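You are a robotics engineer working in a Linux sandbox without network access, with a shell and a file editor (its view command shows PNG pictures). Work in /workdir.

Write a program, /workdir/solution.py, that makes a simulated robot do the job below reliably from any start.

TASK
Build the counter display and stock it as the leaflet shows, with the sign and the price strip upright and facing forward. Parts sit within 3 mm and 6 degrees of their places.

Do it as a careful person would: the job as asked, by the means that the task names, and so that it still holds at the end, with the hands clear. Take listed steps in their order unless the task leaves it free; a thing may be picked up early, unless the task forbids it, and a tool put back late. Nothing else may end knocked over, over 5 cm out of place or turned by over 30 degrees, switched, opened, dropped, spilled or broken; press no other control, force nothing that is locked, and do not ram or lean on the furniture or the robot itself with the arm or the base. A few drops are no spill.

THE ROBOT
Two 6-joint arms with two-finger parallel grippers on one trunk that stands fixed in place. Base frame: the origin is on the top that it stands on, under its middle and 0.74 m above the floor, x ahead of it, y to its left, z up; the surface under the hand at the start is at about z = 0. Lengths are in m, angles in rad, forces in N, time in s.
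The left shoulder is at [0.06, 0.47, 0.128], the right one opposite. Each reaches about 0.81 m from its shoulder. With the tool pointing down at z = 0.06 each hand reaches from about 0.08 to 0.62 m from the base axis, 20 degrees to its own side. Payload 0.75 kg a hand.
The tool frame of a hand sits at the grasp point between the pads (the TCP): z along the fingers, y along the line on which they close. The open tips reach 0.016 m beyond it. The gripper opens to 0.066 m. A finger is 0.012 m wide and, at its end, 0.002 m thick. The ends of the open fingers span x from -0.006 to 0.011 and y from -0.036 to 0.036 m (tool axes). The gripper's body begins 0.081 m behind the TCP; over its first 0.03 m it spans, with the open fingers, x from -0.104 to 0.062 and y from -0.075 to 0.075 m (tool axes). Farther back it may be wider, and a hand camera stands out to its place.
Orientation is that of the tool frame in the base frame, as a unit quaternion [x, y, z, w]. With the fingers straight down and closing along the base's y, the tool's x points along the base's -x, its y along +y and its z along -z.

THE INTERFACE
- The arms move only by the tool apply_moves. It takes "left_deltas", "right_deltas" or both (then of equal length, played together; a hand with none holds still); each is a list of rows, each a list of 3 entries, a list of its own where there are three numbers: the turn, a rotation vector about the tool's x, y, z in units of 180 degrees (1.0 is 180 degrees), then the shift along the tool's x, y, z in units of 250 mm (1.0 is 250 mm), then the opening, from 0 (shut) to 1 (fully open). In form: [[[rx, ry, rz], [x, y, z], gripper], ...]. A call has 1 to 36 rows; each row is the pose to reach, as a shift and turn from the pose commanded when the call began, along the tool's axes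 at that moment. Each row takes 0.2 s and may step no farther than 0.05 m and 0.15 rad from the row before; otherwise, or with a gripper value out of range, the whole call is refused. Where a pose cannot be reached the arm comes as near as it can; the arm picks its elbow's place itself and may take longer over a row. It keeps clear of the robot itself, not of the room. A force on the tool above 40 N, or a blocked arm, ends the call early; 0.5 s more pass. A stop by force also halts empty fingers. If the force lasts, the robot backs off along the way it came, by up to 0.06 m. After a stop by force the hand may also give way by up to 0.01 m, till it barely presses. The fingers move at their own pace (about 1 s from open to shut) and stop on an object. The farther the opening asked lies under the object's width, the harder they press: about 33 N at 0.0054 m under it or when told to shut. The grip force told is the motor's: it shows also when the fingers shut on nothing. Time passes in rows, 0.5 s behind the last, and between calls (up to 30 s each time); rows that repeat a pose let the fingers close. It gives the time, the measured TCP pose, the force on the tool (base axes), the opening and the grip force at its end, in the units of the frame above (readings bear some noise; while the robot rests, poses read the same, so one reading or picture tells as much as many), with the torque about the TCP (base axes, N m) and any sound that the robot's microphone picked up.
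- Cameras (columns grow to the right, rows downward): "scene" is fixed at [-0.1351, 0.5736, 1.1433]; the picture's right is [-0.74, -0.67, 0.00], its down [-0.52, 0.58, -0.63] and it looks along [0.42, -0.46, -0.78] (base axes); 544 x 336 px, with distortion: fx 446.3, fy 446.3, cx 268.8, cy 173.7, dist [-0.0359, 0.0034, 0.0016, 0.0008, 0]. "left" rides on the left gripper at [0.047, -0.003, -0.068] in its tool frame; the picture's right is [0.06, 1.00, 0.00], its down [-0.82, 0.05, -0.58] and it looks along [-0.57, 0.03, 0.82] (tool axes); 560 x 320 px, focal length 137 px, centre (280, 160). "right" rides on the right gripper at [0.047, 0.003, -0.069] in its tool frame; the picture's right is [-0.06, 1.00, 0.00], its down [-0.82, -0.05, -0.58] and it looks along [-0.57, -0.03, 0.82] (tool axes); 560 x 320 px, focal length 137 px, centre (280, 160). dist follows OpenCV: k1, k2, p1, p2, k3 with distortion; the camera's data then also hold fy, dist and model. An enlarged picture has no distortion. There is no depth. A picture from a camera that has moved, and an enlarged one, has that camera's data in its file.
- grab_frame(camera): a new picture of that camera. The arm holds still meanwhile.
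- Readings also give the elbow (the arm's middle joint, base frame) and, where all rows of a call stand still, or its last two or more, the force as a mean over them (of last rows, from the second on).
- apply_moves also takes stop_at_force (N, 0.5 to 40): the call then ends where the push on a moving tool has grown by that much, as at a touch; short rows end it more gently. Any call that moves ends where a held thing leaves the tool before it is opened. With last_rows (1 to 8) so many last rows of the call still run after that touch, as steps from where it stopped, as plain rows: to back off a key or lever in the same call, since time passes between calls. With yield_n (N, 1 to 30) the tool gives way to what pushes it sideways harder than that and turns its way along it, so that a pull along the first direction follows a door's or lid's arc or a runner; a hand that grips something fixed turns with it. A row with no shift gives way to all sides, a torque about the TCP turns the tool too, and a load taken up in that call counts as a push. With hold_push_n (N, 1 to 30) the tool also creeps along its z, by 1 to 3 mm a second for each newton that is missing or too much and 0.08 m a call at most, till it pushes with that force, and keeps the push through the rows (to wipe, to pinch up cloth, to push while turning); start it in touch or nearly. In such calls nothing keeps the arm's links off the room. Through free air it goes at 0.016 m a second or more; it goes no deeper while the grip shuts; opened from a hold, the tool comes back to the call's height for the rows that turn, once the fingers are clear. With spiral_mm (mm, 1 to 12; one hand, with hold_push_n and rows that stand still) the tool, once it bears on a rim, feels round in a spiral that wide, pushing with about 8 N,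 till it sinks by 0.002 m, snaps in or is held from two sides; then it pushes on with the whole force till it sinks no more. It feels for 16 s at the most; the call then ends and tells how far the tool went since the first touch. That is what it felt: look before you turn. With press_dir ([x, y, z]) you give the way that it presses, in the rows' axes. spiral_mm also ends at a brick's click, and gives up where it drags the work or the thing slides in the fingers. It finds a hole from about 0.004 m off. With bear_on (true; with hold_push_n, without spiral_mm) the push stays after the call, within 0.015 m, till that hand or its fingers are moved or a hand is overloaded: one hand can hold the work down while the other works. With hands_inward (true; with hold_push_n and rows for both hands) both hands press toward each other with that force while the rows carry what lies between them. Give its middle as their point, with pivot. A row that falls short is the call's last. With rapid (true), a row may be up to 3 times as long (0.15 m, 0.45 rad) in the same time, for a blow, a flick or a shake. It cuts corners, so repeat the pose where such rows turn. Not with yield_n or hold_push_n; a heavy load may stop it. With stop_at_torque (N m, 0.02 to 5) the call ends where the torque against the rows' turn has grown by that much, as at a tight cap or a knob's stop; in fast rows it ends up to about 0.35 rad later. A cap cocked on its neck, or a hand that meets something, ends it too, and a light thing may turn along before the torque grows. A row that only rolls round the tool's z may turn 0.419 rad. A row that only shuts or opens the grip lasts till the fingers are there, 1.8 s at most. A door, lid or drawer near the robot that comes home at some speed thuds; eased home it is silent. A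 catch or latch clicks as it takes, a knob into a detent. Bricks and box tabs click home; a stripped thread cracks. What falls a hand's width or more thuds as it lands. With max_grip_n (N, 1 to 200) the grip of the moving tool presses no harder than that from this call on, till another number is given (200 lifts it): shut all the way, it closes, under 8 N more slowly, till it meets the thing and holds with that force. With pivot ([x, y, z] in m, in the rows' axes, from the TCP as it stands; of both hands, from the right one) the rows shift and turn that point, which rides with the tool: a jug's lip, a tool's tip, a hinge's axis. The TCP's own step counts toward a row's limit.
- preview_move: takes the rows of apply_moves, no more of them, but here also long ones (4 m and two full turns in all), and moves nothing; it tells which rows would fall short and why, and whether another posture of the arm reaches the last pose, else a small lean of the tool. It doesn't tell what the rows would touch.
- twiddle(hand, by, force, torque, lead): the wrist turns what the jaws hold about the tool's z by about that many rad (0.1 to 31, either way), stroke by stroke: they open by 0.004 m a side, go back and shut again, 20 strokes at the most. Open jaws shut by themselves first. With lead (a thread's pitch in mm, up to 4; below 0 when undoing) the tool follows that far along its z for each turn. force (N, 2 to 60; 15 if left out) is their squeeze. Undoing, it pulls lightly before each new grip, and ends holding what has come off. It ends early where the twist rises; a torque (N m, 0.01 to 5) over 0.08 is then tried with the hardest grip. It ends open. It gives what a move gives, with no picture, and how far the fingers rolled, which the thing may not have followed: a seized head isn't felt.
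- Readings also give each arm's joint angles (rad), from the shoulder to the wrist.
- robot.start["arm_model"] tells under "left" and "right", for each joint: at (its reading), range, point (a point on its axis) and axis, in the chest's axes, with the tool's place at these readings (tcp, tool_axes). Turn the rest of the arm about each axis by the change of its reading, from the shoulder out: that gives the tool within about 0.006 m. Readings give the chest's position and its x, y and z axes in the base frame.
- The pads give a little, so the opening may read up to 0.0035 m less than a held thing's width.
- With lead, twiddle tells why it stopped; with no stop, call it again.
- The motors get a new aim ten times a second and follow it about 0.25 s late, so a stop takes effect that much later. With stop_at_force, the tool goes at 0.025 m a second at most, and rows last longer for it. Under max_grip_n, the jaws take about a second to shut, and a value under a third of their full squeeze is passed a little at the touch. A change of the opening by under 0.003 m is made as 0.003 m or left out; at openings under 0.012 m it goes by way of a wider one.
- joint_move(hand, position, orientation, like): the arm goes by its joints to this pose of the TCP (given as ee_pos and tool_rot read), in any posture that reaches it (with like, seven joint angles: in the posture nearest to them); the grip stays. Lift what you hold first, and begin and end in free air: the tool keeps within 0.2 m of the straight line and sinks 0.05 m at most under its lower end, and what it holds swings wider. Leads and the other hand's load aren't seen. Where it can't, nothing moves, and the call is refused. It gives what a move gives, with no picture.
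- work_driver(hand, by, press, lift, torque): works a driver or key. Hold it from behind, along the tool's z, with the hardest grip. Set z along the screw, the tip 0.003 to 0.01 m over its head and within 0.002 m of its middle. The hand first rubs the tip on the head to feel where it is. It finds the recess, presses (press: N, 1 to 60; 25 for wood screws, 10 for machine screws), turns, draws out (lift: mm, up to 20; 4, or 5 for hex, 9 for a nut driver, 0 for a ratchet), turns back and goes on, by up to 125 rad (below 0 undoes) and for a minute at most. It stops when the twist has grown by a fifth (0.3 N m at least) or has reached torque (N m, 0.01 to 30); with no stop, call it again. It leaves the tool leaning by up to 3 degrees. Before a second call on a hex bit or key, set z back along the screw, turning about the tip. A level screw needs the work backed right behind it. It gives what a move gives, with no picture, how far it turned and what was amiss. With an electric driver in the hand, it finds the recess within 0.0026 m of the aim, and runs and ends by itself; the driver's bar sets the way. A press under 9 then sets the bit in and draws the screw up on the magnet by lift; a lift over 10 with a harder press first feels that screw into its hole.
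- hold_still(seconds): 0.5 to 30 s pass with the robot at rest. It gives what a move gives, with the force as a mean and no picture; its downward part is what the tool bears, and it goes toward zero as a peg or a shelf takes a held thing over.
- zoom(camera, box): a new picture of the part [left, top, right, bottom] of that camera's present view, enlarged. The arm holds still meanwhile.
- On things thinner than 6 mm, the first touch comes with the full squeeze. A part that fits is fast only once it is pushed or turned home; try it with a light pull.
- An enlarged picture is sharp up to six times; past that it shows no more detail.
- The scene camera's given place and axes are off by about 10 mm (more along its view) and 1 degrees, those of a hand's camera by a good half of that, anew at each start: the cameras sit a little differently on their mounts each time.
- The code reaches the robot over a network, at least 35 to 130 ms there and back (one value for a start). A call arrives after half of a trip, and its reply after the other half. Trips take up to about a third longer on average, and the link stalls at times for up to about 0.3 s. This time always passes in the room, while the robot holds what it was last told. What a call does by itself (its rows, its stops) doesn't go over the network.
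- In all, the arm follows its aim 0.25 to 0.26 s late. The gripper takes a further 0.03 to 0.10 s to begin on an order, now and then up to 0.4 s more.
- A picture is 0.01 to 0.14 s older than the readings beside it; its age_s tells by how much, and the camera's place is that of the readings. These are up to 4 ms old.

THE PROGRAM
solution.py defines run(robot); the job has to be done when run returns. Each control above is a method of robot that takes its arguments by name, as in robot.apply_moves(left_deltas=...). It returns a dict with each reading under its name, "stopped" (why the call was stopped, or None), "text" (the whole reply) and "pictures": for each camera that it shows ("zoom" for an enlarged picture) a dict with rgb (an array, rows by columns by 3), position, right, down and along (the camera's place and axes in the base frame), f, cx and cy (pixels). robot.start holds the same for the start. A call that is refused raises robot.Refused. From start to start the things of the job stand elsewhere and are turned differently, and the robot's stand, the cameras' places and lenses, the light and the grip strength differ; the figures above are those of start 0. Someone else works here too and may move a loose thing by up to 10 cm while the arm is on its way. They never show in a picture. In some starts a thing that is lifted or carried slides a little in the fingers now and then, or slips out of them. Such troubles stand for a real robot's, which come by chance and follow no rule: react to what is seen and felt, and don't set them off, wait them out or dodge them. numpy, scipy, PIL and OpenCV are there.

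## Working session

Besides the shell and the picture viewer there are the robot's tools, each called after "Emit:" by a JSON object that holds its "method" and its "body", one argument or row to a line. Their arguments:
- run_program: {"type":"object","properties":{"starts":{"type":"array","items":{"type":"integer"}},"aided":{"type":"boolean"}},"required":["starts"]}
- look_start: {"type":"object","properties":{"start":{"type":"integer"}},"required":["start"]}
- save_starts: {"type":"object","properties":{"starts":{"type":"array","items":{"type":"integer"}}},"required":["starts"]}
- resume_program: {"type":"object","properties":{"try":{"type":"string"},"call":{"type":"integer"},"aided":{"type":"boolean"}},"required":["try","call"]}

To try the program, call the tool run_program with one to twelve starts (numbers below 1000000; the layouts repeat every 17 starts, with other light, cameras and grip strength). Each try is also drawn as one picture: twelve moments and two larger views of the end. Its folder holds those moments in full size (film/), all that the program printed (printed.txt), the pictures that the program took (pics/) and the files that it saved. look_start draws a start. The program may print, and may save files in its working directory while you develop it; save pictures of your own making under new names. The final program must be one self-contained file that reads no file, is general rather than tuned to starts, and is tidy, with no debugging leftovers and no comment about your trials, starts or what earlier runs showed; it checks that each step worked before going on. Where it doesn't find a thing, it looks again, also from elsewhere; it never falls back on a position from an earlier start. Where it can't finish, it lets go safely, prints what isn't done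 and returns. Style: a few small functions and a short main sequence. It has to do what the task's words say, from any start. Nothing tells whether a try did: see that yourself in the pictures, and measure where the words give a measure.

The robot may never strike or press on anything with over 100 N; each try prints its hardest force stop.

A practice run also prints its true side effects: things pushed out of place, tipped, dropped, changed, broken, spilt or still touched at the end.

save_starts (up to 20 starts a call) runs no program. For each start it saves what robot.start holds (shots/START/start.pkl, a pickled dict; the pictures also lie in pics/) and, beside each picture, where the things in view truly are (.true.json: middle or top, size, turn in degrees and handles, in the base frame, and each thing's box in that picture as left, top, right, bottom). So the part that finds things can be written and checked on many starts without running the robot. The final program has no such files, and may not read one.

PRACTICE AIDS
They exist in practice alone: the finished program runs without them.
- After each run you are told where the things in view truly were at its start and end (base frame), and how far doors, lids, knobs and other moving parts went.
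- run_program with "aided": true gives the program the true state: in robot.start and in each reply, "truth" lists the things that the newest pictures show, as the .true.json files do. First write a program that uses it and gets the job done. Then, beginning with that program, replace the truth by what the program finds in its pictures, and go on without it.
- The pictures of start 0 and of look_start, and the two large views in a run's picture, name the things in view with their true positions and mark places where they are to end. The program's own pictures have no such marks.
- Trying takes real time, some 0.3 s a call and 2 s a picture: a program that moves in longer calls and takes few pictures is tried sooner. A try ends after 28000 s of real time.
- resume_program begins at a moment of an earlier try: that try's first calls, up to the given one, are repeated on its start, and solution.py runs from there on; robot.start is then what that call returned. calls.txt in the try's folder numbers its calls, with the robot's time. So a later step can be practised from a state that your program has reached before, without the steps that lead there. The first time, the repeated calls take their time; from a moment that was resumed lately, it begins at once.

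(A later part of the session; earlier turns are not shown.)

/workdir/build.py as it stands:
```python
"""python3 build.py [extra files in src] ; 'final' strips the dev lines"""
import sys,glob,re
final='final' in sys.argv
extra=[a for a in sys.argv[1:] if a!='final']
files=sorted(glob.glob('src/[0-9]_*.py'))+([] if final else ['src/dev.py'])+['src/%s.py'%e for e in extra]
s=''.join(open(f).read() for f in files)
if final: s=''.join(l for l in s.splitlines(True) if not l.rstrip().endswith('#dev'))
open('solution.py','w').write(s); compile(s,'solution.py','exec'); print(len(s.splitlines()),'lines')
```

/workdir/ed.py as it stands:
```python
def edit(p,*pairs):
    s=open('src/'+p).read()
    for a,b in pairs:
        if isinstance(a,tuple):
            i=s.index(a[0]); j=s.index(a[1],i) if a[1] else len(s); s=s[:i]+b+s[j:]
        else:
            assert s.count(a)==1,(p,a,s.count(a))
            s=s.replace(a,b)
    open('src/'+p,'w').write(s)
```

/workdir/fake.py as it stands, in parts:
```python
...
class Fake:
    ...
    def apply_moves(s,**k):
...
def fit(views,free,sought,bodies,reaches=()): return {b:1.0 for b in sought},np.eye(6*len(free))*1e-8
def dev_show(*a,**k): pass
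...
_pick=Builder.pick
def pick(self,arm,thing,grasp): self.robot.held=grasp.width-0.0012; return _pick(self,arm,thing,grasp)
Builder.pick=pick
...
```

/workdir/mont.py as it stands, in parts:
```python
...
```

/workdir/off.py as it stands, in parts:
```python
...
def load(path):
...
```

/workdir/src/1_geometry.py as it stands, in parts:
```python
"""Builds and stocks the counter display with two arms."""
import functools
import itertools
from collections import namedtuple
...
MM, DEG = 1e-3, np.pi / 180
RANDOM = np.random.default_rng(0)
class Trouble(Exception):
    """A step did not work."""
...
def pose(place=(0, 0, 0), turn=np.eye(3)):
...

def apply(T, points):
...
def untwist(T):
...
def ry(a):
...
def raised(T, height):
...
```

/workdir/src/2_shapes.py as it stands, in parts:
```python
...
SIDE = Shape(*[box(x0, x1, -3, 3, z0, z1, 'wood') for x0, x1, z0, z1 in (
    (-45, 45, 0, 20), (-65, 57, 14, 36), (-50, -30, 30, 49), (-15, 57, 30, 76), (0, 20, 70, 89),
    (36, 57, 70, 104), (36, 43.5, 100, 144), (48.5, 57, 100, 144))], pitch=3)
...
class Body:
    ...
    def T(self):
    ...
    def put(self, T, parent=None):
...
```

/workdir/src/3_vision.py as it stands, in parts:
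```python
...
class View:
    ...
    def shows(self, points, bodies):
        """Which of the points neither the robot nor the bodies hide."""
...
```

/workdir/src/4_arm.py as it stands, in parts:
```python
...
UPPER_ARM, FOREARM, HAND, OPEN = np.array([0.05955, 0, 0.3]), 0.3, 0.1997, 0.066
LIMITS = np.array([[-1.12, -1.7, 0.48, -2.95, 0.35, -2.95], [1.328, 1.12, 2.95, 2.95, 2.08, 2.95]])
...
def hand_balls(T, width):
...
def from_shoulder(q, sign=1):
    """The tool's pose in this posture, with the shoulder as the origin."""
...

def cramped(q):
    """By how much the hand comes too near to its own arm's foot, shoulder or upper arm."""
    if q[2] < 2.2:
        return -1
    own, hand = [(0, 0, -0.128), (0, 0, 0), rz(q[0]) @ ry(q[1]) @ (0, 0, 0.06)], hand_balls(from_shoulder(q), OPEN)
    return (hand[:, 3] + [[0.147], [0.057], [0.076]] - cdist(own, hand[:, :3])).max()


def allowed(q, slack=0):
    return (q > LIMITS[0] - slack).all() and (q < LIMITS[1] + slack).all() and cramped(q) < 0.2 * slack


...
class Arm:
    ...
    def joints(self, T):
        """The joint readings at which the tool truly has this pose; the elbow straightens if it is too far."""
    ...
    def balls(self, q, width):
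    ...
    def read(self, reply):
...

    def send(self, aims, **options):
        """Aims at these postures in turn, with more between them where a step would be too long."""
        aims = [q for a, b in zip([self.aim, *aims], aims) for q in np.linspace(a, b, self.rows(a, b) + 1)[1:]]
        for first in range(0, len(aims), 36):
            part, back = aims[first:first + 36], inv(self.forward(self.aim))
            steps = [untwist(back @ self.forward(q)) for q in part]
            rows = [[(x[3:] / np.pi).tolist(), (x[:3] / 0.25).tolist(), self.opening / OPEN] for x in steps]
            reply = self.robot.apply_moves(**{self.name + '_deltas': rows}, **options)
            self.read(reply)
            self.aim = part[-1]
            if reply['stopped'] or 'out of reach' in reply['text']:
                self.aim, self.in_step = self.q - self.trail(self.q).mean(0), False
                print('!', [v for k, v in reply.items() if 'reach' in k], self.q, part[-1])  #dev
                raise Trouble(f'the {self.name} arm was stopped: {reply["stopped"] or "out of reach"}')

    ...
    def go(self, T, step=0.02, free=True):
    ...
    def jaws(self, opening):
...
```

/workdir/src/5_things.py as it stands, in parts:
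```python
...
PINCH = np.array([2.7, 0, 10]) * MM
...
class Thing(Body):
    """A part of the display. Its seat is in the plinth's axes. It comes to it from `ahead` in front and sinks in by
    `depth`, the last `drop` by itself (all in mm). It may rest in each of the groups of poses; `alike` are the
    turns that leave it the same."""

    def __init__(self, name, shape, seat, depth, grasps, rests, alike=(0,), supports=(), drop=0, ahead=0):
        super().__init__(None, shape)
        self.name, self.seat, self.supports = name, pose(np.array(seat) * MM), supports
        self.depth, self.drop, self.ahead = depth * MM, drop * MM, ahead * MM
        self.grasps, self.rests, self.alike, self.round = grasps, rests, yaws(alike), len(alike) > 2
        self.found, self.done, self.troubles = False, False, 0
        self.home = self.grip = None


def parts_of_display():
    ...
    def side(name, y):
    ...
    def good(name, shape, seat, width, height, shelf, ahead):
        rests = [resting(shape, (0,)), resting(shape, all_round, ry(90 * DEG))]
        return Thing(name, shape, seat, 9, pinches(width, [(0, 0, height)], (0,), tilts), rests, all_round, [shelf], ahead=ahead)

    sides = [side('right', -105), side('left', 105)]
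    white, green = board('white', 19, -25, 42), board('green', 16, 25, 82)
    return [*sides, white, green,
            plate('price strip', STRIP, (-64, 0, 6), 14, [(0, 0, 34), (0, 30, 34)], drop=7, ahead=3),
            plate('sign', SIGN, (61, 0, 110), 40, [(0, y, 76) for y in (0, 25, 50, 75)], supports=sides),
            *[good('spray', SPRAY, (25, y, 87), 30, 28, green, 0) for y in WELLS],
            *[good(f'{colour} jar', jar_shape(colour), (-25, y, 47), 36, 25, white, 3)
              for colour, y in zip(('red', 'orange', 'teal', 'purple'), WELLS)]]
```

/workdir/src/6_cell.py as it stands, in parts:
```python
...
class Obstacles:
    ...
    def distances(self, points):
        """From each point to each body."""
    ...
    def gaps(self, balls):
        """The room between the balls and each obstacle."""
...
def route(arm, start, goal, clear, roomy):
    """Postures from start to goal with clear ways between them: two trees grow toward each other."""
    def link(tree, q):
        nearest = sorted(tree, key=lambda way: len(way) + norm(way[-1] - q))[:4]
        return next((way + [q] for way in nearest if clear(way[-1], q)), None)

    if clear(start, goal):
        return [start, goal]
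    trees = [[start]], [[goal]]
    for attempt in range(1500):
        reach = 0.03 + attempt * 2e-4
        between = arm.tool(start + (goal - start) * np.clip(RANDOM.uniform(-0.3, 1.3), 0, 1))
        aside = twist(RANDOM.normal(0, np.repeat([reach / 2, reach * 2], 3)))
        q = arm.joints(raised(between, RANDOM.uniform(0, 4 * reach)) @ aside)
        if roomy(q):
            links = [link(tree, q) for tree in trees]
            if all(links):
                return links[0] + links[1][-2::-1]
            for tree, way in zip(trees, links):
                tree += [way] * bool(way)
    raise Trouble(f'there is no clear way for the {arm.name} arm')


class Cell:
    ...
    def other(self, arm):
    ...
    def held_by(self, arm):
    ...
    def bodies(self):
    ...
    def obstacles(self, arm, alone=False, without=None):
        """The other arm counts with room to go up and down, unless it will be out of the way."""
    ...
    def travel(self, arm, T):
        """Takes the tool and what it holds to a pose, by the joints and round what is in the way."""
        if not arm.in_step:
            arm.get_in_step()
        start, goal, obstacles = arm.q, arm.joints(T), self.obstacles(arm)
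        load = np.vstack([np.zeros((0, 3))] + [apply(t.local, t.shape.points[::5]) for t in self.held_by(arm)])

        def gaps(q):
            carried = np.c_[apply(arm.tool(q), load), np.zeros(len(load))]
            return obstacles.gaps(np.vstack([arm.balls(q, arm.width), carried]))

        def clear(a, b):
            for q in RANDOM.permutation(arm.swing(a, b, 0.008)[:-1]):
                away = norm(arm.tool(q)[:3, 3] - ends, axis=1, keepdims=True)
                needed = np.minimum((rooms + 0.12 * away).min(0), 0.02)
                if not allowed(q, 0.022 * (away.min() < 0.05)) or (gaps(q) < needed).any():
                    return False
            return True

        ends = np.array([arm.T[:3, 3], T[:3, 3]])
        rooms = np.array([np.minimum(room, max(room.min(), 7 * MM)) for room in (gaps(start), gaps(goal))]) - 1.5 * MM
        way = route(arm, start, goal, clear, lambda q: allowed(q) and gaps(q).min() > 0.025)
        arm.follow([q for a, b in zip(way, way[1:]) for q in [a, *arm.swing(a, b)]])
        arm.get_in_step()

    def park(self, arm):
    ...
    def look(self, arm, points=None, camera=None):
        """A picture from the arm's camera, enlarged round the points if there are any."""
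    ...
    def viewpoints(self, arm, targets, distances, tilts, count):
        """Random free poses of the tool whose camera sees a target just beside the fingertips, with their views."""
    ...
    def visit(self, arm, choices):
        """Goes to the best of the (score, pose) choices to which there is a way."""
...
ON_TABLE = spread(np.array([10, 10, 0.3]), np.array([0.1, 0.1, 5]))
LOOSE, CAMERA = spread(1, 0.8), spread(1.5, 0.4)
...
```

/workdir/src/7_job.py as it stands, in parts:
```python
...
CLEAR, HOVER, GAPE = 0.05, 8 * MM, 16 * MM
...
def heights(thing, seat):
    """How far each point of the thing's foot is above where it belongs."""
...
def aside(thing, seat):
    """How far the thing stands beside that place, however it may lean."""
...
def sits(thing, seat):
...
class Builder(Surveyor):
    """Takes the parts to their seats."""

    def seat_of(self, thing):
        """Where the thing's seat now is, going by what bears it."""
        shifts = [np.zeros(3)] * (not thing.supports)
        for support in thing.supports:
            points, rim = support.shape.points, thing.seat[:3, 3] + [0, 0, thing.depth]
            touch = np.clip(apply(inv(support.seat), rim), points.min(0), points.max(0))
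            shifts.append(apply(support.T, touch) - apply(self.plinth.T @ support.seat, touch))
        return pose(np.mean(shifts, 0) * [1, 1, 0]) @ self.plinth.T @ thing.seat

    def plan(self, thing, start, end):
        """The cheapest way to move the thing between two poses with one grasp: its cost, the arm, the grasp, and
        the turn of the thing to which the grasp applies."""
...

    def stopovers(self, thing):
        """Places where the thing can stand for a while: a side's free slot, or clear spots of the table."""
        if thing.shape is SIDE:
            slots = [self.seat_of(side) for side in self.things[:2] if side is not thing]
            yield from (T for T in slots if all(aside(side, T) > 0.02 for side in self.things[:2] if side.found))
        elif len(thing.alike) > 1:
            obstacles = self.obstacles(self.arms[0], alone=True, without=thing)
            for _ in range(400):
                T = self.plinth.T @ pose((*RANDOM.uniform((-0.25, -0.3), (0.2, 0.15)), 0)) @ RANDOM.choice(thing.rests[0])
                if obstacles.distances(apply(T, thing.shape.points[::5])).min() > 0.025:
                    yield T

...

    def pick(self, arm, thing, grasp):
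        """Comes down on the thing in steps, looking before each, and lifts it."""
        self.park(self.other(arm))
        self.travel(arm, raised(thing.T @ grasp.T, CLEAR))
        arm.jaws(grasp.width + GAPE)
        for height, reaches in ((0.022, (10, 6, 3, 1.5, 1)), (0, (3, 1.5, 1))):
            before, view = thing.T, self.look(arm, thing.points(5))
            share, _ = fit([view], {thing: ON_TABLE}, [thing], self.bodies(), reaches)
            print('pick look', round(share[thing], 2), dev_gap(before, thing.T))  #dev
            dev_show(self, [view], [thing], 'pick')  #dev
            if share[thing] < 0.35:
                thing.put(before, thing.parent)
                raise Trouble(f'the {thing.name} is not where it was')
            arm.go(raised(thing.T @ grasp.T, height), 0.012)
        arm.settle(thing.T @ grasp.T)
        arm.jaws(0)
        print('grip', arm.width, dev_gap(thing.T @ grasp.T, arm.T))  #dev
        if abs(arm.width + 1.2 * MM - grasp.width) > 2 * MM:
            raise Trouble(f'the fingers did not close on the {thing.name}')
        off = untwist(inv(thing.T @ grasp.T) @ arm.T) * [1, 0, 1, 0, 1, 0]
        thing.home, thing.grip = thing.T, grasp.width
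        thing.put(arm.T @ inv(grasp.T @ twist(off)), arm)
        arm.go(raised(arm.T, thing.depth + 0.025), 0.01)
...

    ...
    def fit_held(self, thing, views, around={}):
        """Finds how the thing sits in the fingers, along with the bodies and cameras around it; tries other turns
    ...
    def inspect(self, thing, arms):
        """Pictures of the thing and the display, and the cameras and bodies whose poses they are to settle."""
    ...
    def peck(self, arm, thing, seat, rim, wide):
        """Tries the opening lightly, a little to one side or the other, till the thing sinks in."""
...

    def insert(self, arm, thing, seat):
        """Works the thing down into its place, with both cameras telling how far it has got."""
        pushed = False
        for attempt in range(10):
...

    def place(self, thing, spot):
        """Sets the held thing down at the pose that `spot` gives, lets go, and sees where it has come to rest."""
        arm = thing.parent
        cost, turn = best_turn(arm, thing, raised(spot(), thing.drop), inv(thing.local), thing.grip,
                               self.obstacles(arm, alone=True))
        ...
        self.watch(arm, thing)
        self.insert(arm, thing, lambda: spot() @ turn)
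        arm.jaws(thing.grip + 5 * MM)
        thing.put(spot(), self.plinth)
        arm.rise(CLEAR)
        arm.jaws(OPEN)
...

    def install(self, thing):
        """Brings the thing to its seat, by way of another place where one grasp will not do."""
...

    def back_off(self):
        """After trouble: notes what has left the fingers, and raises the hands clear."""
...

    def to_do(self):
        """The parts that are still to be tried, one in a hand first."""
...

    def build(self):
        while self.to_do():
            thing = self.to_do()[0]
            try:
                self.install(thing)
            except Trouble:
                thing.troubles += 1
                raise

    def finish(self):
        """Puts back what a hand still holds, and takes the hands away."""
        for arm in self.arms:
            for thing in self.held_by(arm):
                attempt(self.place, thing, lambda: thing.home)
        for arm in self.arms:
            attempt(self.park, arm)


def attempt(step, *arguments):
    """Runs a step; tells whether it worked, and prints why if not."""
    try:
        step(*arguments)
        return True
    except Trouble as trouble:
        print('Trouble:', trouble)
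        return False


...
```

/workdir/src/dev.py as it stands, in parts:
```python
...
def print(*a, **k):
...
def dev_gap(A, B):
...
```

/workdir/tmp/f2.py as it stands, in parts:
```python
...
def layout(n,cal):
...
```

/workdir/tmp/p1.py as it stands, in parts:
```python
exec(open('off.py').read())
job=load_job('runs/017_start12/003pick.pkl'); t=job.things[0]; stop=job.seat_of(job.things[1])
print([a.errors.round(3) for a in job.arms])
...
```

```bash
cd /workdir && cat > tmp/p3.py <<'E'
import sys; sys.argv=sys.argv[:1]
exec(open('tmp/f2.py').read())
for cal in ('017_start3','017_start1'):
  job=layout(3,cal)
  for t,arm in ((job.things[2],job.arms[1]),(job.things[4],job.arms[0])):
    ob=job.obstacles(arm,alone=True,without=t); names=['P']+[x.name for x in job.things if x is not t and x.found]+list(job.fixtures)+['arm','table']
    for g in t.grasps:
      for turn in t.alike:
        qs=[arm.joints(raised(t.T@turn@g.T,h)) for h in (0.05,0)]; gs=np.min([ob.gaps(arm.balls(q,g.width+GAPE)) for q in qs],0)
        lim=all(((q>LIMITS[0])&(q<LIMITS[1])).all() for q in qs)
        if lim and (t is job.things[2] or abs(g.T[2,2])>0.9): print(t.name,round(g.width*1e3),(apply(g.T,PINCH)/MM).round(),(t.T@turn@g.T)[:3,2].round(2),'cramp %.0f'%(max(map(cramped,qs))*1e3),'%.1f %s'%(gs.min()*1e3,names[gs.argmin()]),qs[1].round(2))
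E
python3 - < tmp/p3.py
```

```text
white board 14 [ 0.  0. 13.] [-0.62 -0.16 -0.77] cramp -80 -7.5 spray [1.19 0.26 2.2  0.62 1.22 0.59]
white board 14 [ 0.  0. 13.] [-0.56 -0.14 -0.82] cramp -80 -7.0 spray [1.23 0.21 2.22 0.58 1.15 0.65]
white board 14 [ 0.  0. 13.] [-0.49 -0.12 -0.87] cramp -79 -7.8 spray [1.27 0.16 2.24 0.53 1.09 0.72]
white board 14 [ 0.  0. 13.] [-0.41 -0.1  -0.91] cramp -78 -6.6 spray [1.32 0.12 2.26 0.47 1.04 0.8 ]
white board 14 [ 0.  0. 13.] [-0.49 -0.12 -0.87] cramp -79 5.8 table [ 1.29  0.15  2.25  0.53  1.09 -2.41]
white board 14 [ 0.  0. 13.] [-0.56 -0.14 -0.82] cramp -79 5.7 table [ 1.24  0.2   2.23  0.58  1.16 -2.48]
white board 14 [ 0.  0. 13.] [-0.62 -0.16 -0.77] cramp -80 1.7 spray [ 1.2   0.24  2.21  0.63  1.22 -2.54]
price strip 4 [ 0.  0. 34.] [ 0.02 -0.34 -0.94] cramp 19 -28.0 right side [ 0.22 -0.51  2.75  0.45  0.9   1.55]
price strip 4 [ 0.  0. 34.] [ 0.01 -0.17 -0.98] cramp 13 -28.0 right side [ 0.45 -0.49  2.7   0.2   0.9   1.94]
price strip 4 [ 0.  0. 34.] [-0.  0. -1.] cramp 9 -15.7 right side [ 0.64 -0.42  2.64 -0.01  0.96  2.26]
price strip 4 [ 0.  0. 34.] [-0.01  0.17 -0.98] cramp 6 4.8 right side [ 0.79 -0.32  2.57 -0.15  1.06  2.5 ]
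price strip 4 [ 0.  0. 34.] [-0.02  0.34 -0.94] cramp 5 13.1 rack [ 0.9  -0.2   2.5  -0.24  1.17  2.66]
price strip 4 [ 0.  0. 34.] [-0.02  0.34 -0.94] cramp 5 13.1 rack [ 0.92 -0.18  2.49 -0.24  1.16 -0.47]
price strip 4 [ 0.  0. 34.] [-0.01  0.17 -0.98] cramp 6 13.6 rack [ 0.81 -0.3   2.56 -0.15  1.05 -0.63]
price strip 4 [ 0.  0. 34.] [ 0. -0. -1.] cramp 8 -2.3 right side [ 0.67 -0.41  2.63 -0.01  0.96 -0.86]
price strip 4 [ 0.  0. 34.] [ 0.01 -0.17 -0.98] cramp 11 -22.3 right side [ 0.48 -0.48  2.69  0.2   0.9  -1.17]
price strip 4 [ 0.  0. 34.] [ 0.02 -0.34 -0.94] cramp 16 -28.0 right side [ 0.26 -0.51  2.74  0.45  0.9  -1.55]
price strip 4 [ 0. 30. 34.] [ 0.02 -0.34 -0.94] cramp 32 -25.2 right side [ 0.01 -0.52  2.76  0.43  0.98  1.36]
price strip 4 [ 0. 30. 34.] [ 0.01 -0.17 -0.98] cramp 29 -25.5 right side [ 0.26 -0.54  2.73  0.21  0.95  1.75]
price strip 4 [ 0. 30. 34.] [-0.  0. -1.] cramp 26 -25.0 right side [ 0.49 -0.49  2.68 -0.    0.98  2.11]
price strip 4 [ 0. 30. 34.] [-0.01  0.17 -0.98] cramp 25 -23.2 right side [ 0.67 -0.4   2.63 -0.17  1.06  2.38]
price strip 4 [ 0. 30. 34.] [-0.02  0.34 -0.94] cramp 23 -4.8 right side [ 0.81 -0.28  2.57 -0.27  1.15  2.58]
price strip 4 [ 0. 30. 34.] [-0.02  0.34 -0.94] cramp 23 7.8 right side [ 0.83 -0.26  2.56 -0.27  1.15 -0.54]
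price strip 4 [ 0. 30. 34.] [-0.01  0.17 -0.98] cramp 24 -12.0 right side [ 0.69 -0.38  2.62 -0.16  1.05 -0.74]
price strip 4 [ 0. 30. 34.] [ 0. -0. -1.] cramp 26 -25.0 right side [ 0.52 -0.48  2.67 -0.01  0.98 -1.01]
price strip 4 [ 0. 30. 34.] [ 0.01 -0.17 -0.98] cramp 27 -28.0 right side [ 0.29 -0.53  2.72  0.21  0.95 -1.36]
price strip 4 [ 0. 30. 34.] [ 0.02 -0.34 -0.94] cramp 30 -24.9 right side [ 0.05 -0.53  2.76  0.43  0.98 -1.74]
white board 14 [ 0.  0. 13.] [-0.62 -0.16 -0.77] cramp -89 -7.5 spray [1.15 0.24 2.21 0.74 1.21 0.58]
white board 14 [ 0.  0. 13.] [-0.56 -0.14 -0.82] cramp -88 -7.0 spray [1.19 0.19 2.23 0.69 1.15 0.64]
white board 14 [ 0.  0. 13.] [-0.49 -0.12 -0.87] cramp -86 -7.8 spray [1.23 0.15 2.26 0.64 1.09 0.71]
white board 14 [ 0.  0. 13.] [-0.41 -0.1  -0.91] cramp -85 -6.6 spray [1.28 0.1  2.28 0.58 1.03 0.79]
white board 14 [ 0.  0. 13.] [-0.41 -0.1  -0.91] cramp -84 5.9 table [ 1.29  0.09  2.28  0.59  1.03 -2.34]
white board 14 [ 0.  0. 13.] [-0.49 -0.12 -0.87] cramp -86 5.8 table [ 1.25  0.13  2.26  0.65  1.09 -2.42]
white board 14 [ 0.  0. 13.] [-0.56 -0.14 -0.82] cramp -88 5.7 table [ 1.2   0.18  2.24  0.7   1.15 -2.49]
white board 14 [ 0.  0. 13.] [-0.62 -0.16 -0.77] cramp -89 1.7 spray [ 1.16  0.23  2.22  0.74  1.22 -2.56]
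price strip 4 [ 0.  0. 34.] [ 0.02 -0.34 -0.94] cramp 21 -28.0 right side [ 0.24 -0.5   2.75  0.42  0.9   1.55]
price strip 4 [ 0.  0. 34.] [ 0.01 -0.17 -0.98] cramp 14 -28.0 right side [ 0.46 -0.48  2.7   0.18  0.9   1.94]
price strip 4 [ 0.  0. 34.] [-0.  0. -1.] cramp 9 -15.7 right side [ 0.65 -0.42  2.63 -0.03  0.96  2.26]
price strip 4 [ 0.  0. 34.] [-0.01  0.17 -0.98] cramp 6 4.8 right side [ 0.8  -0.32  2.57 -0.18  1.06  2.49]
price strip 4 [ 0.  0. 34.] [-0.02  0.34 -0.94] cramp 4 13.1 rack [ 0.91 -0.2   2.5  -0.27  1.17  2.65]
price strip 4 [ 0.  0. 34.] [-0.02  0.34 -0.94] cramp 4 13.1 rack [ 0.93 -0.18  2.49 -0.26  1.16 -0.48]
price strip 4 [ 0.  0. 34.] [-0.01  0.17 -0.98] cramp 5 13.6 rack [ 0.82 -0.3   2.56 -0.17  1.05 -0.63]
price strip 4 [ 0.  0. 34.] [ 0. -0. -1.] cramp 8 -2.3 right side [ 0.68 -0.4   2.62 -0.03  0.96 -0.86]
price strip 4 [ 0.  0. 34.] [ 0.01 -0.17 -0.98] cramp 12 -22.3 right side [ 0.49 -0.48  2.69  0.17  0.9  -1.17]
price strip 4 [ 0.  0. 34.] [ 0.02 -0.34 -0.94] cramp 18 -28.0 right side [ 0.27 -0.5   2.74  0.42  0.9  -1.55]
price strip 4 [ 0. 30. 34.] [ 0.02 -0.34 -0.94] cramp 34 -25.2 right side [ 0.02 -0.52  2.76  0.41  0.98  1.36]
price strip 4 [ 0. 30. 34.] [ 0.01 -0.17 -0.98] cramp 30 -25.5 right side [ 0.27 -0.53  2.72  0.19  0.95  1.75]
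price strip 4 [ 0. 30. 34.] [-0.  0. -1.] cramp 27 -25.0 right side [ 0.5  -0.48  2.68 -0.03  0.98  2.11]
price strip 4 [ 0. 30. 34.] [-0.01  0.17 -0.98] cramp 24 -23.2 right side [ 0.68 -0.39  2.63 -0.19  1.06  2.38]
price strip 4 [ 0. 30. 34.] [-0.02  0.34 -0.94] cramp 21 -4.8 right side [ 0.82 -0.27  2.57 -0.3   1.16  2.58]
price strip 4 [ 0. 30. 34.] [-0.02  0.34 -0.94] cramp 21 7.8 right side [ 0.84 -0.26  2.56 -0.29  1.15 -0.55]
price strip 4 [ 0. 30. 34.] [-0.01  0.17 -0.98] cramp 23 -12.0 right side [ 0.7  -0.38  2.62 -0.19  1.05 -0.74]
price strip 4 [ 0. 30. 34.] [ 0. -0. -1.] cramp 26 -25.0 right side [ 0.53 -0.47  2.67 -0.03  0.98 -1.01]
price strip 4 [ 0. 30. 34.] [ 0.01 -0.17 -0.98] cramp 29 -28.0 right side [ 0.31 -0.53  2.72  0.18  0.95 -1.35]
price strip 4 [ 0. 30. 34.] [ 0.02 -0.34 -0.94] cramp 32 -24.9 right side [ 0.06 -0.53  2.75  0.41  0.98 -1.74]
```

```bash
cd /workdir && cat > tmp/c12.py <<'E'
exec(open('off.py').read())
from scipy.optimize import differential_evolution
B,OK=pickle.load(open('tmp/self.pkl','rb'))
B=[b for b in B if b[2][0]>-1.1]
def H(q):
    b=hand_balls(from_shoulder(np.r_[0,q[1:]]),0.066); return np.c_[b[:,:3]+[0,0,0.128],b[:,3]]
HB=np.array([H(q) for _,_,q in B]); QB=np.array([q for _,_,q in B]); HO=np.array([H(q) for _,q,_ in B]); QO=np.array([q for _,q,_ in B])
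def cyl(h,R,Z,c): 
    return (np.hypot(np.maximum(np.hypot(h[...,0],h[...,1])-R,0),np.maximum(h[...,2]-Z,0))-h[...,3]).min(1)-c
def cap(h,q,L,r):
    u=np.stack([np.sin(q[:,1]),0*q[:,1],np.cos(q[:,1])],1)[:,None]; p=h[...,:3]-[0,0,0.128]; t=np.clip((p*u).sum(-1),0,L)[...,None]
    return (norm(p-t*u,axis=-1)-h[...,3]).min(1)-r
def G(x,h,q): return np.stack([cyl(h,x[0],x[1],x[2]),cap(h,q,x[3],x[4])],1)
def loss(x): return 8*np.maximum(G(x,HB,QB).min(1),0).sum()+np.maximum(-G(x,HO,QO).min(1),0).sum()
r=differential_evolution(loss,[(0,0.15),(-0.05,0.12),(0,0.12),(0,0.25),(0,0.1)],maxiter=60,popsize=12,seed=1); x=r.x; print(x,r.fun)
g=G(x,HB,QB); print(np.percentile(g.min(1),[0,5,25,50,75,95,100])*1e3, np.bincount(g.argmin(1)))
for k in range(2): print(np.percentile(g[g.argmin(1)==k,k],[0,5,25,50,75,95,100])*1e3)
for q in ([0.922,-0.371,2.619,-0.083,0.919,1.954],[0.964,-0.551,2.572,0.156,1.177,1.757],[1.234,-0.387,2.774,0.375,0.665,1.861],[0.67,-0.41,2.63,-0.01,0.96,-0.86],[0.92,-0.18,2.49,-0.24,1.16,-0.47]): print(G(x,H(np.array(q))[None],np.array([q]))*1e3)
m=g.argmin(1)==0; h=HB[m]; d=np.hypot(np.maximum(np.hypot(h[...,0],h[...,1])-x[0],0),np.maximum(h[...,2]-x[1],0))-h[...,3]; k=d.argmin(1)
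for grp,name in ((k<88,'finger'),(k>=88,'body')): print(name,grp.sum(),np.percentile(g[m][grp,0],[0,25,50,75,100])*1e3)
E
python3 - < tmp/c12.py
```

```text
[0.086 0.071 0.031 0.131 0.056] 1.522128417395415
[-35.233 -27.514 -15.27   -8.846  -4.838   0.854   8.11 ] [120  97]
[-29.771 -18.174 -11.486  -6.948  -4.575   0.002   2.723]
[-35.233 -29.38  -21.815 -14.205  -5.186   1.976   8.11 ]
[[ 1.438 36.238]]
[[ 4.097 34.889]]
[[-19.741  23.461]]
[[ 0.565 41.128]]
[[14.631 74.962]]
finger 109 [-18.162 -10.195  -6.813  -3.795   2.723]
body 11 [-29.771 -22.197 -18.392 -15.003  -5.927]
```

```bash
cd /workdir && cat > tmp/e.py <<'E'
exec(open('ed.py').read())
edit('4_arm.py',
(("def cramped","def allowed"),'''def cramped(q):
    """By how much the hand comes too near to its own arm's foot or upper arm."""
    if q[2] < 2.2:
        return -1
    hand = hand_balls(from_shoulder(np.r_[0, q[1:]]), OPEN)
    to_foot = norm(np.maximum(0, np.c_[norm(hand[:, :2], axis=1) - 0.086, hand[:, 2] + 0.057]), axis=1)
    to_arm = cdist(hand[:, :3], np.outer(np.linspace(0, 0.13, 5), ry(q[1])[:, 2])).min(1)
    return (hand[:, 3] + np.maximum(0.038 - to_foot, 0.064 - to_arm)).max()


'''))
E
python3 tmp/e.py; python3 build.py
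cat > tmp/p4.py <<'E'
import sys; sys.argv=sys.argv[:1]
exec(open('tmp/f2.py').read())
for cal in ('017_start3','017_start1','017_start12'):
  job=layout(3,cal)
  for t in job.things[:2]: t.put(job.seat_of(t),job.plinth); t.done=True
  t=job.things[2]; t0=time.time(); res=[]
  for T in itertools.islice(job.stopovers(t),25):
      a=job.plan(t,t.T,T)[0]
      res.append('%s %.0f: %.1f %.1f'%(T[:2,3].round(2),np.degrees(untwist(T)[5]),a,job.plan(t,T,job.seat_of(t))[0] if a<np.inf else -1))
  print(time.time()-t0,*res,sep=' | ')
  for t in job.things[2:4]: t.put(job.seat_of(t),job.plinth); t.done=True
  t=job.things[4]; p=job.plan(t,t.T,job.seat_of(t)); print('strip',p[0],p[2].T[:3,2] if len(p)>1 else '')
E
python3 - < tmp/p4.py
```

```text
1328 lines
0.39273738861083984 | [0.12 0.17] 6: inf -1.0 | [0.13 0.21] 9: inf -1.0 | [0.11 0.1 ] 39: inf -1.0
strip 1.571433821385319 [ 0.     0.174 -0.985]
1.2216742038726807 | [0.09 0.12] 18: inf -1.0 | [0.03 0.1 ] 99: inf -1.0 | [0.03 0.17] 63: inf -1.0 | [0.09 0.12] 21: inf -1.0 | [0.04 0.09] 87: inf -1.0 | [0.04 0.2 ] 60: inf -1.0 | [ 0.07 -0.24] 3: 2.8 3.6 | [0.11 0.2 ] 18: inf -1.0 | [0.05 0.09] 60: inf -1.0 | [0.06 0.11] 57: inf -1.0 | [0.03 0.2 ] 24: inf -1.0 | [0.03 0.19] 72: inf -1.0
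strip 1.571433821385282 [ 0.     0.174 -0.985]
0.38565945625305176 | [0.05 0.25] 57: inf -1.0 | [0.1  0.21] 15: inf -1.0 | [0.07 0.24] 30: inf -1.0 | [0.04 0.22] 51: inf -1.0 | [0.06 0.19] 30: inf -1.0
strip 1.57143382138538 [ 0.     0.174 -0.985]
```

```bash
cd /workdir && cp -r src old/src_2 && cat > tmp/e.py <<'E'
exec(open('ed.py').read())
edit('1_geometry.py',("import functools\n","import contextlib\nimport functools\n"))
edit('4_arm.py',
('''            reply = self.robot.apply_moves(**{self.name + '_deltas': rows}, **options)
''','''            try:
                reply = self.robot.apply_moves(**{self.name + '_deltas': rows})
            except self.robot.Refused as refusal:
                raise Trouble(f'a move of the {self.name} arm was refused: {refusal}')
'''),("def send(self, aims, **options)","def send(self, aims)"))
edit('5_things.py',
('''    `depth`, the last `drop` by itself (all in mm). It may rest in each of the groups of poses; `alike` are the
    turns that leave it the same."""''','''    `depth`, the last `drop` by itself (all in mm). It may rest in each of the groups of poses; `alike` are the
    turns that leave it the same. A thing that `slides` is not centred by its seat."""'''),
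("drop=0, ahead=0):","drop=0, ahead=0,\n                 slides=False):"),
("drop * MM, ahead * MM\n","drop * MM, ahead * MM\n        self.slides = slides\n"),
("(0, 25, 50, 75)], supports=sides),","(0, 25, 50, 75)], supports=sides,\n                  drop=2, slides=True),"))
edit('6_cell.py',
('''    """Postures from start to goal with clear ways between them: two trees grow toward each other."""''','''    """Postures from start to goal with clear ways between them, if any are found: two trees grow toward each other."""'''),
("range(1500):\n        reach = 0.03 + attempt * 2e-4","range(1000):\n        reach = 0.02 + attempt * 3e-4"),
("    raise Trouble(f'there is no clear way for the {arm.name} arm')\n",""),
("        def clear(a, b):","        def clear(growth, a, b):"),
("rooms + 0.12 * away","rooms + growth * away"),
('''        way = route(arm, start, goal, clear, lambda q: allowed(q) and gaps(q).min() > 0.025)
''','''        for growth, room in ((0.12, 0.025), (0.03, 0.012)):
            way = route(arm, start, goal, functools.partial(clear, growth), lambda q: allowed(q) and gaps(q).min() > room)
            if way:
                break
        else:
            raise Trouble(f'there is no clear way for the {arm.name} arm')
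'''))
edit('7_job.py',
(("    def stopovers","    def pick"),'''    @contextlib.contextmanager
    def foreseen(self, thing):
        """For planning: lets the parts that come before this one stand in their seats."""
        earlier = {t: (t.local, t.parent) for t in self.things[:self.things.index(thing)] if not t.done}
        for t in earlier:
            t.put(self.plinth.T @ t.seat)
        yield
        for t in earlier:
            t.local, t.parent = earlier[t]

    def stopovers(self, thing):
        """Places where the thing can stand for a while: a side's free slot, or clear spots of the table."""
        if thing.shape is SIDE:
            slots = [self.seat_of(side) for side in self.things[:2] if side is not thing]
            yield from (T for T in slots if all(aside(side, T) > 0.02 for side in self.things[:2] if side.found))
        elif len(thing.alike) > 1:
            obstacles = self.obstacles(self.arms[0], alone=True, without=thing)
            for _ in range(6000):
                T = self.plinth.T @ pose((*RANDOM.uniform((-0.25, -0.45), (0.2, 0.15)), 0)) @ RANDOM.choice(thing.rests[0])
                if obstacles.distances(apply(T, thing.shape.points[::15])).min() > (0.05 if thing.round else 0.02):
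                    yield T

    def next_leg(self, thing):
        """The plan for the thing's next move, and where that ends if not at its seat."""
        def onward(T):
            with self.foreseen(thing):
                return self.plan(thing, T, self.seat_of(thing))

        direct = onward(thing.T)
        legs = [(direct[0], direct, None)]
        for count, T in enumerate(itertools.islice(self.stopovers(thing), 30 if thing.round else 200)):
            if min(leg[0] for leg in legs) < 3 + count * (0.15 if thing.round else 0.04):
                break
            first = self.plan(thing, thing.T, T)
            if first[0] < np.inf:
                legs.append((1 + first[0] + onward(T)[0], first, T))
        cost, plan, stop = min(legs, key=lambda leg: leg[0])
        if cost == np.inf:
            raise Trouble(f'neither arm can take the {thing.name} to its place')
        print('==', thing.name, plan[1].name, round(cost, 2), 'direct', round(direct[0], 2), 'tilt', round(np.degrees(np.arcsin(-plan[2].T[2, 0]))), (apply(plan[2].T, PINCH) / MM).round(), None if stop is None else stop[:3, 3].round(3))  #dev
        return plan[1:], stop

'''),
('''    def pick(self, arm, thing, grasp):
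        """Comes down on the thing in steps, looking before each, and lifts it."""
''','''    def pick(self, thing, arm, grasp, turn):
        """Comes down on the thing in steps, looking before each, and lifts it."""
        thing.put(thing.T @ turn, thing.parent)
'''),
('''        arm.jaws(0)
''','''        if norm((arm.T - thing.T @ grasp.T)[:3, 3]) > 5 * MM:
            raise Trouble(f'the {arm.name} hand does not get down to the {thing.name}')
        arm.jaws(0)
'''),
(("    def insert","    def place"),'''    def insert(self, arm, thing, seat, exact):
        """Works the thing down into its place, with both cameras telling how far it has got."""
        def lower(height, shift=(0, 0, 0), free=False):
            arm.go(pose(shift) @ raised(seat(), thing.drop + height) @ inv(thing.local), 0.004, free)

        last = np.inf
        for attempt in range(12):
            self.fit_held(thing, *self.inspect(thing, self.arms))
            height, low = heights(thing, seat()).max(), heights(thing, seat()).min()
            print('heights', (low / MM).round(1), (height / MM).round(1), dev_gap(seat(), thing.T))  #dev
            if height < thing.drop + 2 * MM:
                if aside(thing, seat()) < (1.3 + 0.15 * attempt if exact else 6) * MM:
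                    return
                arm.go(raised(arm.T, 5 * MM))
                lower(4 * MM, free=True)
                lower(-1 * MM)
            elif low < thing.depth - 4 * MM < height - 1 * MM and not thing.supports:
                uphill = np.r_[thing.T[2, :2], 0] * (np.ptp(thing.shape.points, axis=0) > 0.01)
                shift = seat()[:3, :3] @ uphill / norm(uphill) * -3 * MM
                print('slide', shift)  #dev
                arm.go(pose(shift + (seat() - thing.T)[:3, 3] * [1, 1, 0]) @ arm.T, free=False)
                lower(-2 * MM, shift)
            elif height < min(thing.depth - 2 * MM, last - 1.5 * MM) or self.peck(
                    arm, thing, seat(), min(height, thing.depth), min(attempt, 5) * 0.12 * MM):
                lower(-1 * MM)
            last = height if height > thing.drop + 2 * MM else np.inf
        raise Trouble(f'the {thing.name} does not go in')

'''),
('''    def place(self, thing, spot):
        """Sets the held thing down at the pose that `spot` gives, lets go, and sees where it has come to rest."""
        arm = thing.parent
''','''    def place(self, thing, stop):
        """Sets the held thing down at its seat or a stopover, lets go, and sees where it has come to rest."""
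        def spot():
            return self.seat_of(thing) if stop is None else stop

        arm = thing.parent
'''),
("lambda: spot() @ turn)","lambda: spot() @ turn, thing.slides and stop is None)"),
("        thing.put(spot(), self.plinth)\n","        thing.put(pose((thing.T - spot())[:3, 3] * [0.5, 0.5, 0]) @ spot(), self.plinth if stop is None else None)\n"),
(("    def install","    def back_off"),'''    def review(self):
        """Looks at the display from two sides, and notes which parts sit in their places."""
        placed = [t for t in self.things if t.found and t.parent not in self.arms and aside(t, self.seat_of(t)) < 0.015]
        points, views = np.vstack([body.points(12) for body in (self.plinth, *placed)]), []
        for arm in self.arms:
            if not self.held_by(arm):
                self.park(self.other(arm))
                places = self.viewpoints(arm, [points.mean(0)], (0.22, 0.32), (30, 70), 400)
                self.visit(arm, [(view.shows(points, self.bodies()).mean(), T) for T, view in places])
                views.append(self.look(arm, points))
        for thing in placed:
            thing.put(thing.T, self.plinth)
        free = {view.camera: CAMERA for view in views} | {self.plinth: ON_TABLE / 4} | dict.fromkeys(placed, LOOSE)
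        share, _ = fit(views, free, [self.plinth, *placed], self.bodies(), (6, 4, 2.5, 1.5))
        print('review', *[f'{t.name} {share[t]:.2f} {dev_gap(self.seat_of(t), t.T)}' for t in placed], sep='\\n      ')  #dev
        dev_show(self, views, list(share), 'review')  #dev
        for thing in placed[::-1]:
            bears = any(other.done and thing in other.supports for other in self.things)
            thing.found = bears or share[thing] > 0.2
            thing.done = bears or thing.found and sits(thing, self.seat_of(thing))

    def install(self, thing):
        """Brings the thing to its seat, by way of another place where one grasp will not do."""
        if thing.found and thing.parent not in self.arms and aside(thing, self.seat_of(thing)) < 0.015:
            self.review()
        for _ in range(4):
            if thing.done:
                return
            if not thing.found:
                raise Trouble(f'the {thing.name} has not been found')
            if thing.parent in self.arms:
                stop = None if thing.troubles % 2 else thing.home
            else:
                plan, stop = self.next_leg(thing)
                self.pick(thing, *plan)
            self.place(thing, stop)
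            thing.done = sits(thing, self.seat_of(thing))
        if not thing.done:
            raise Trouble(f'the {thing.name} does not come to sit right')

    def make_room(self, thing):
        """Sets a jar or spray aside now if it would be hard to get at once the display stands."""
        plan, stop = self.next_leg(thing)
        if stop is not None:
            self.pick(thing, *plan)
            self.place(thing, stop)

'''),
(("    def build","def attempt"),'''    def build(self):
        while self.goods:
            thing = self.goods.pop()
            if thing.found and not any(map(self.held_by, self.arms)):
                self.make_room(thing)
        while self.to_do():
            thing = self.to_do()[0]
            try:
                self.install(thing)
            except Trouble:
                thing.troubles += 1
                raise
            if not self.to_do():
                self.review()

    def finish(self):
        """Puts back what a hand still holds, and takes the hands away."""
        for arm in self.arms:
            for thing in self.held_by(arm):
                attempt(self.place, thing, thing.home)
        for arm in self.arms:
            attempt(self.park, arm)


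'''),
('''    """Takes the parts to their seats."""
''','''    """Takes the parts to their seats."""

    def __init__(self, robot):
        super().__init__(robot)
        self.goods = [thing for thing in self.things if thing.round]
'''))
E
python3 tmp/e.py; python3 build.py; sed -i 's/def pick(self,arm,thing,grasp): self.robot.held=grasp.width-0.0012; return _pick(self,arm,thing,grasp)/def pick(self,thing,arm,grasp,turn): self.robot.held=grasp.width-0.0012; return _pick(self,thing,arm,grasp,turn)/' fake.py
```

```text
1412 lines
```

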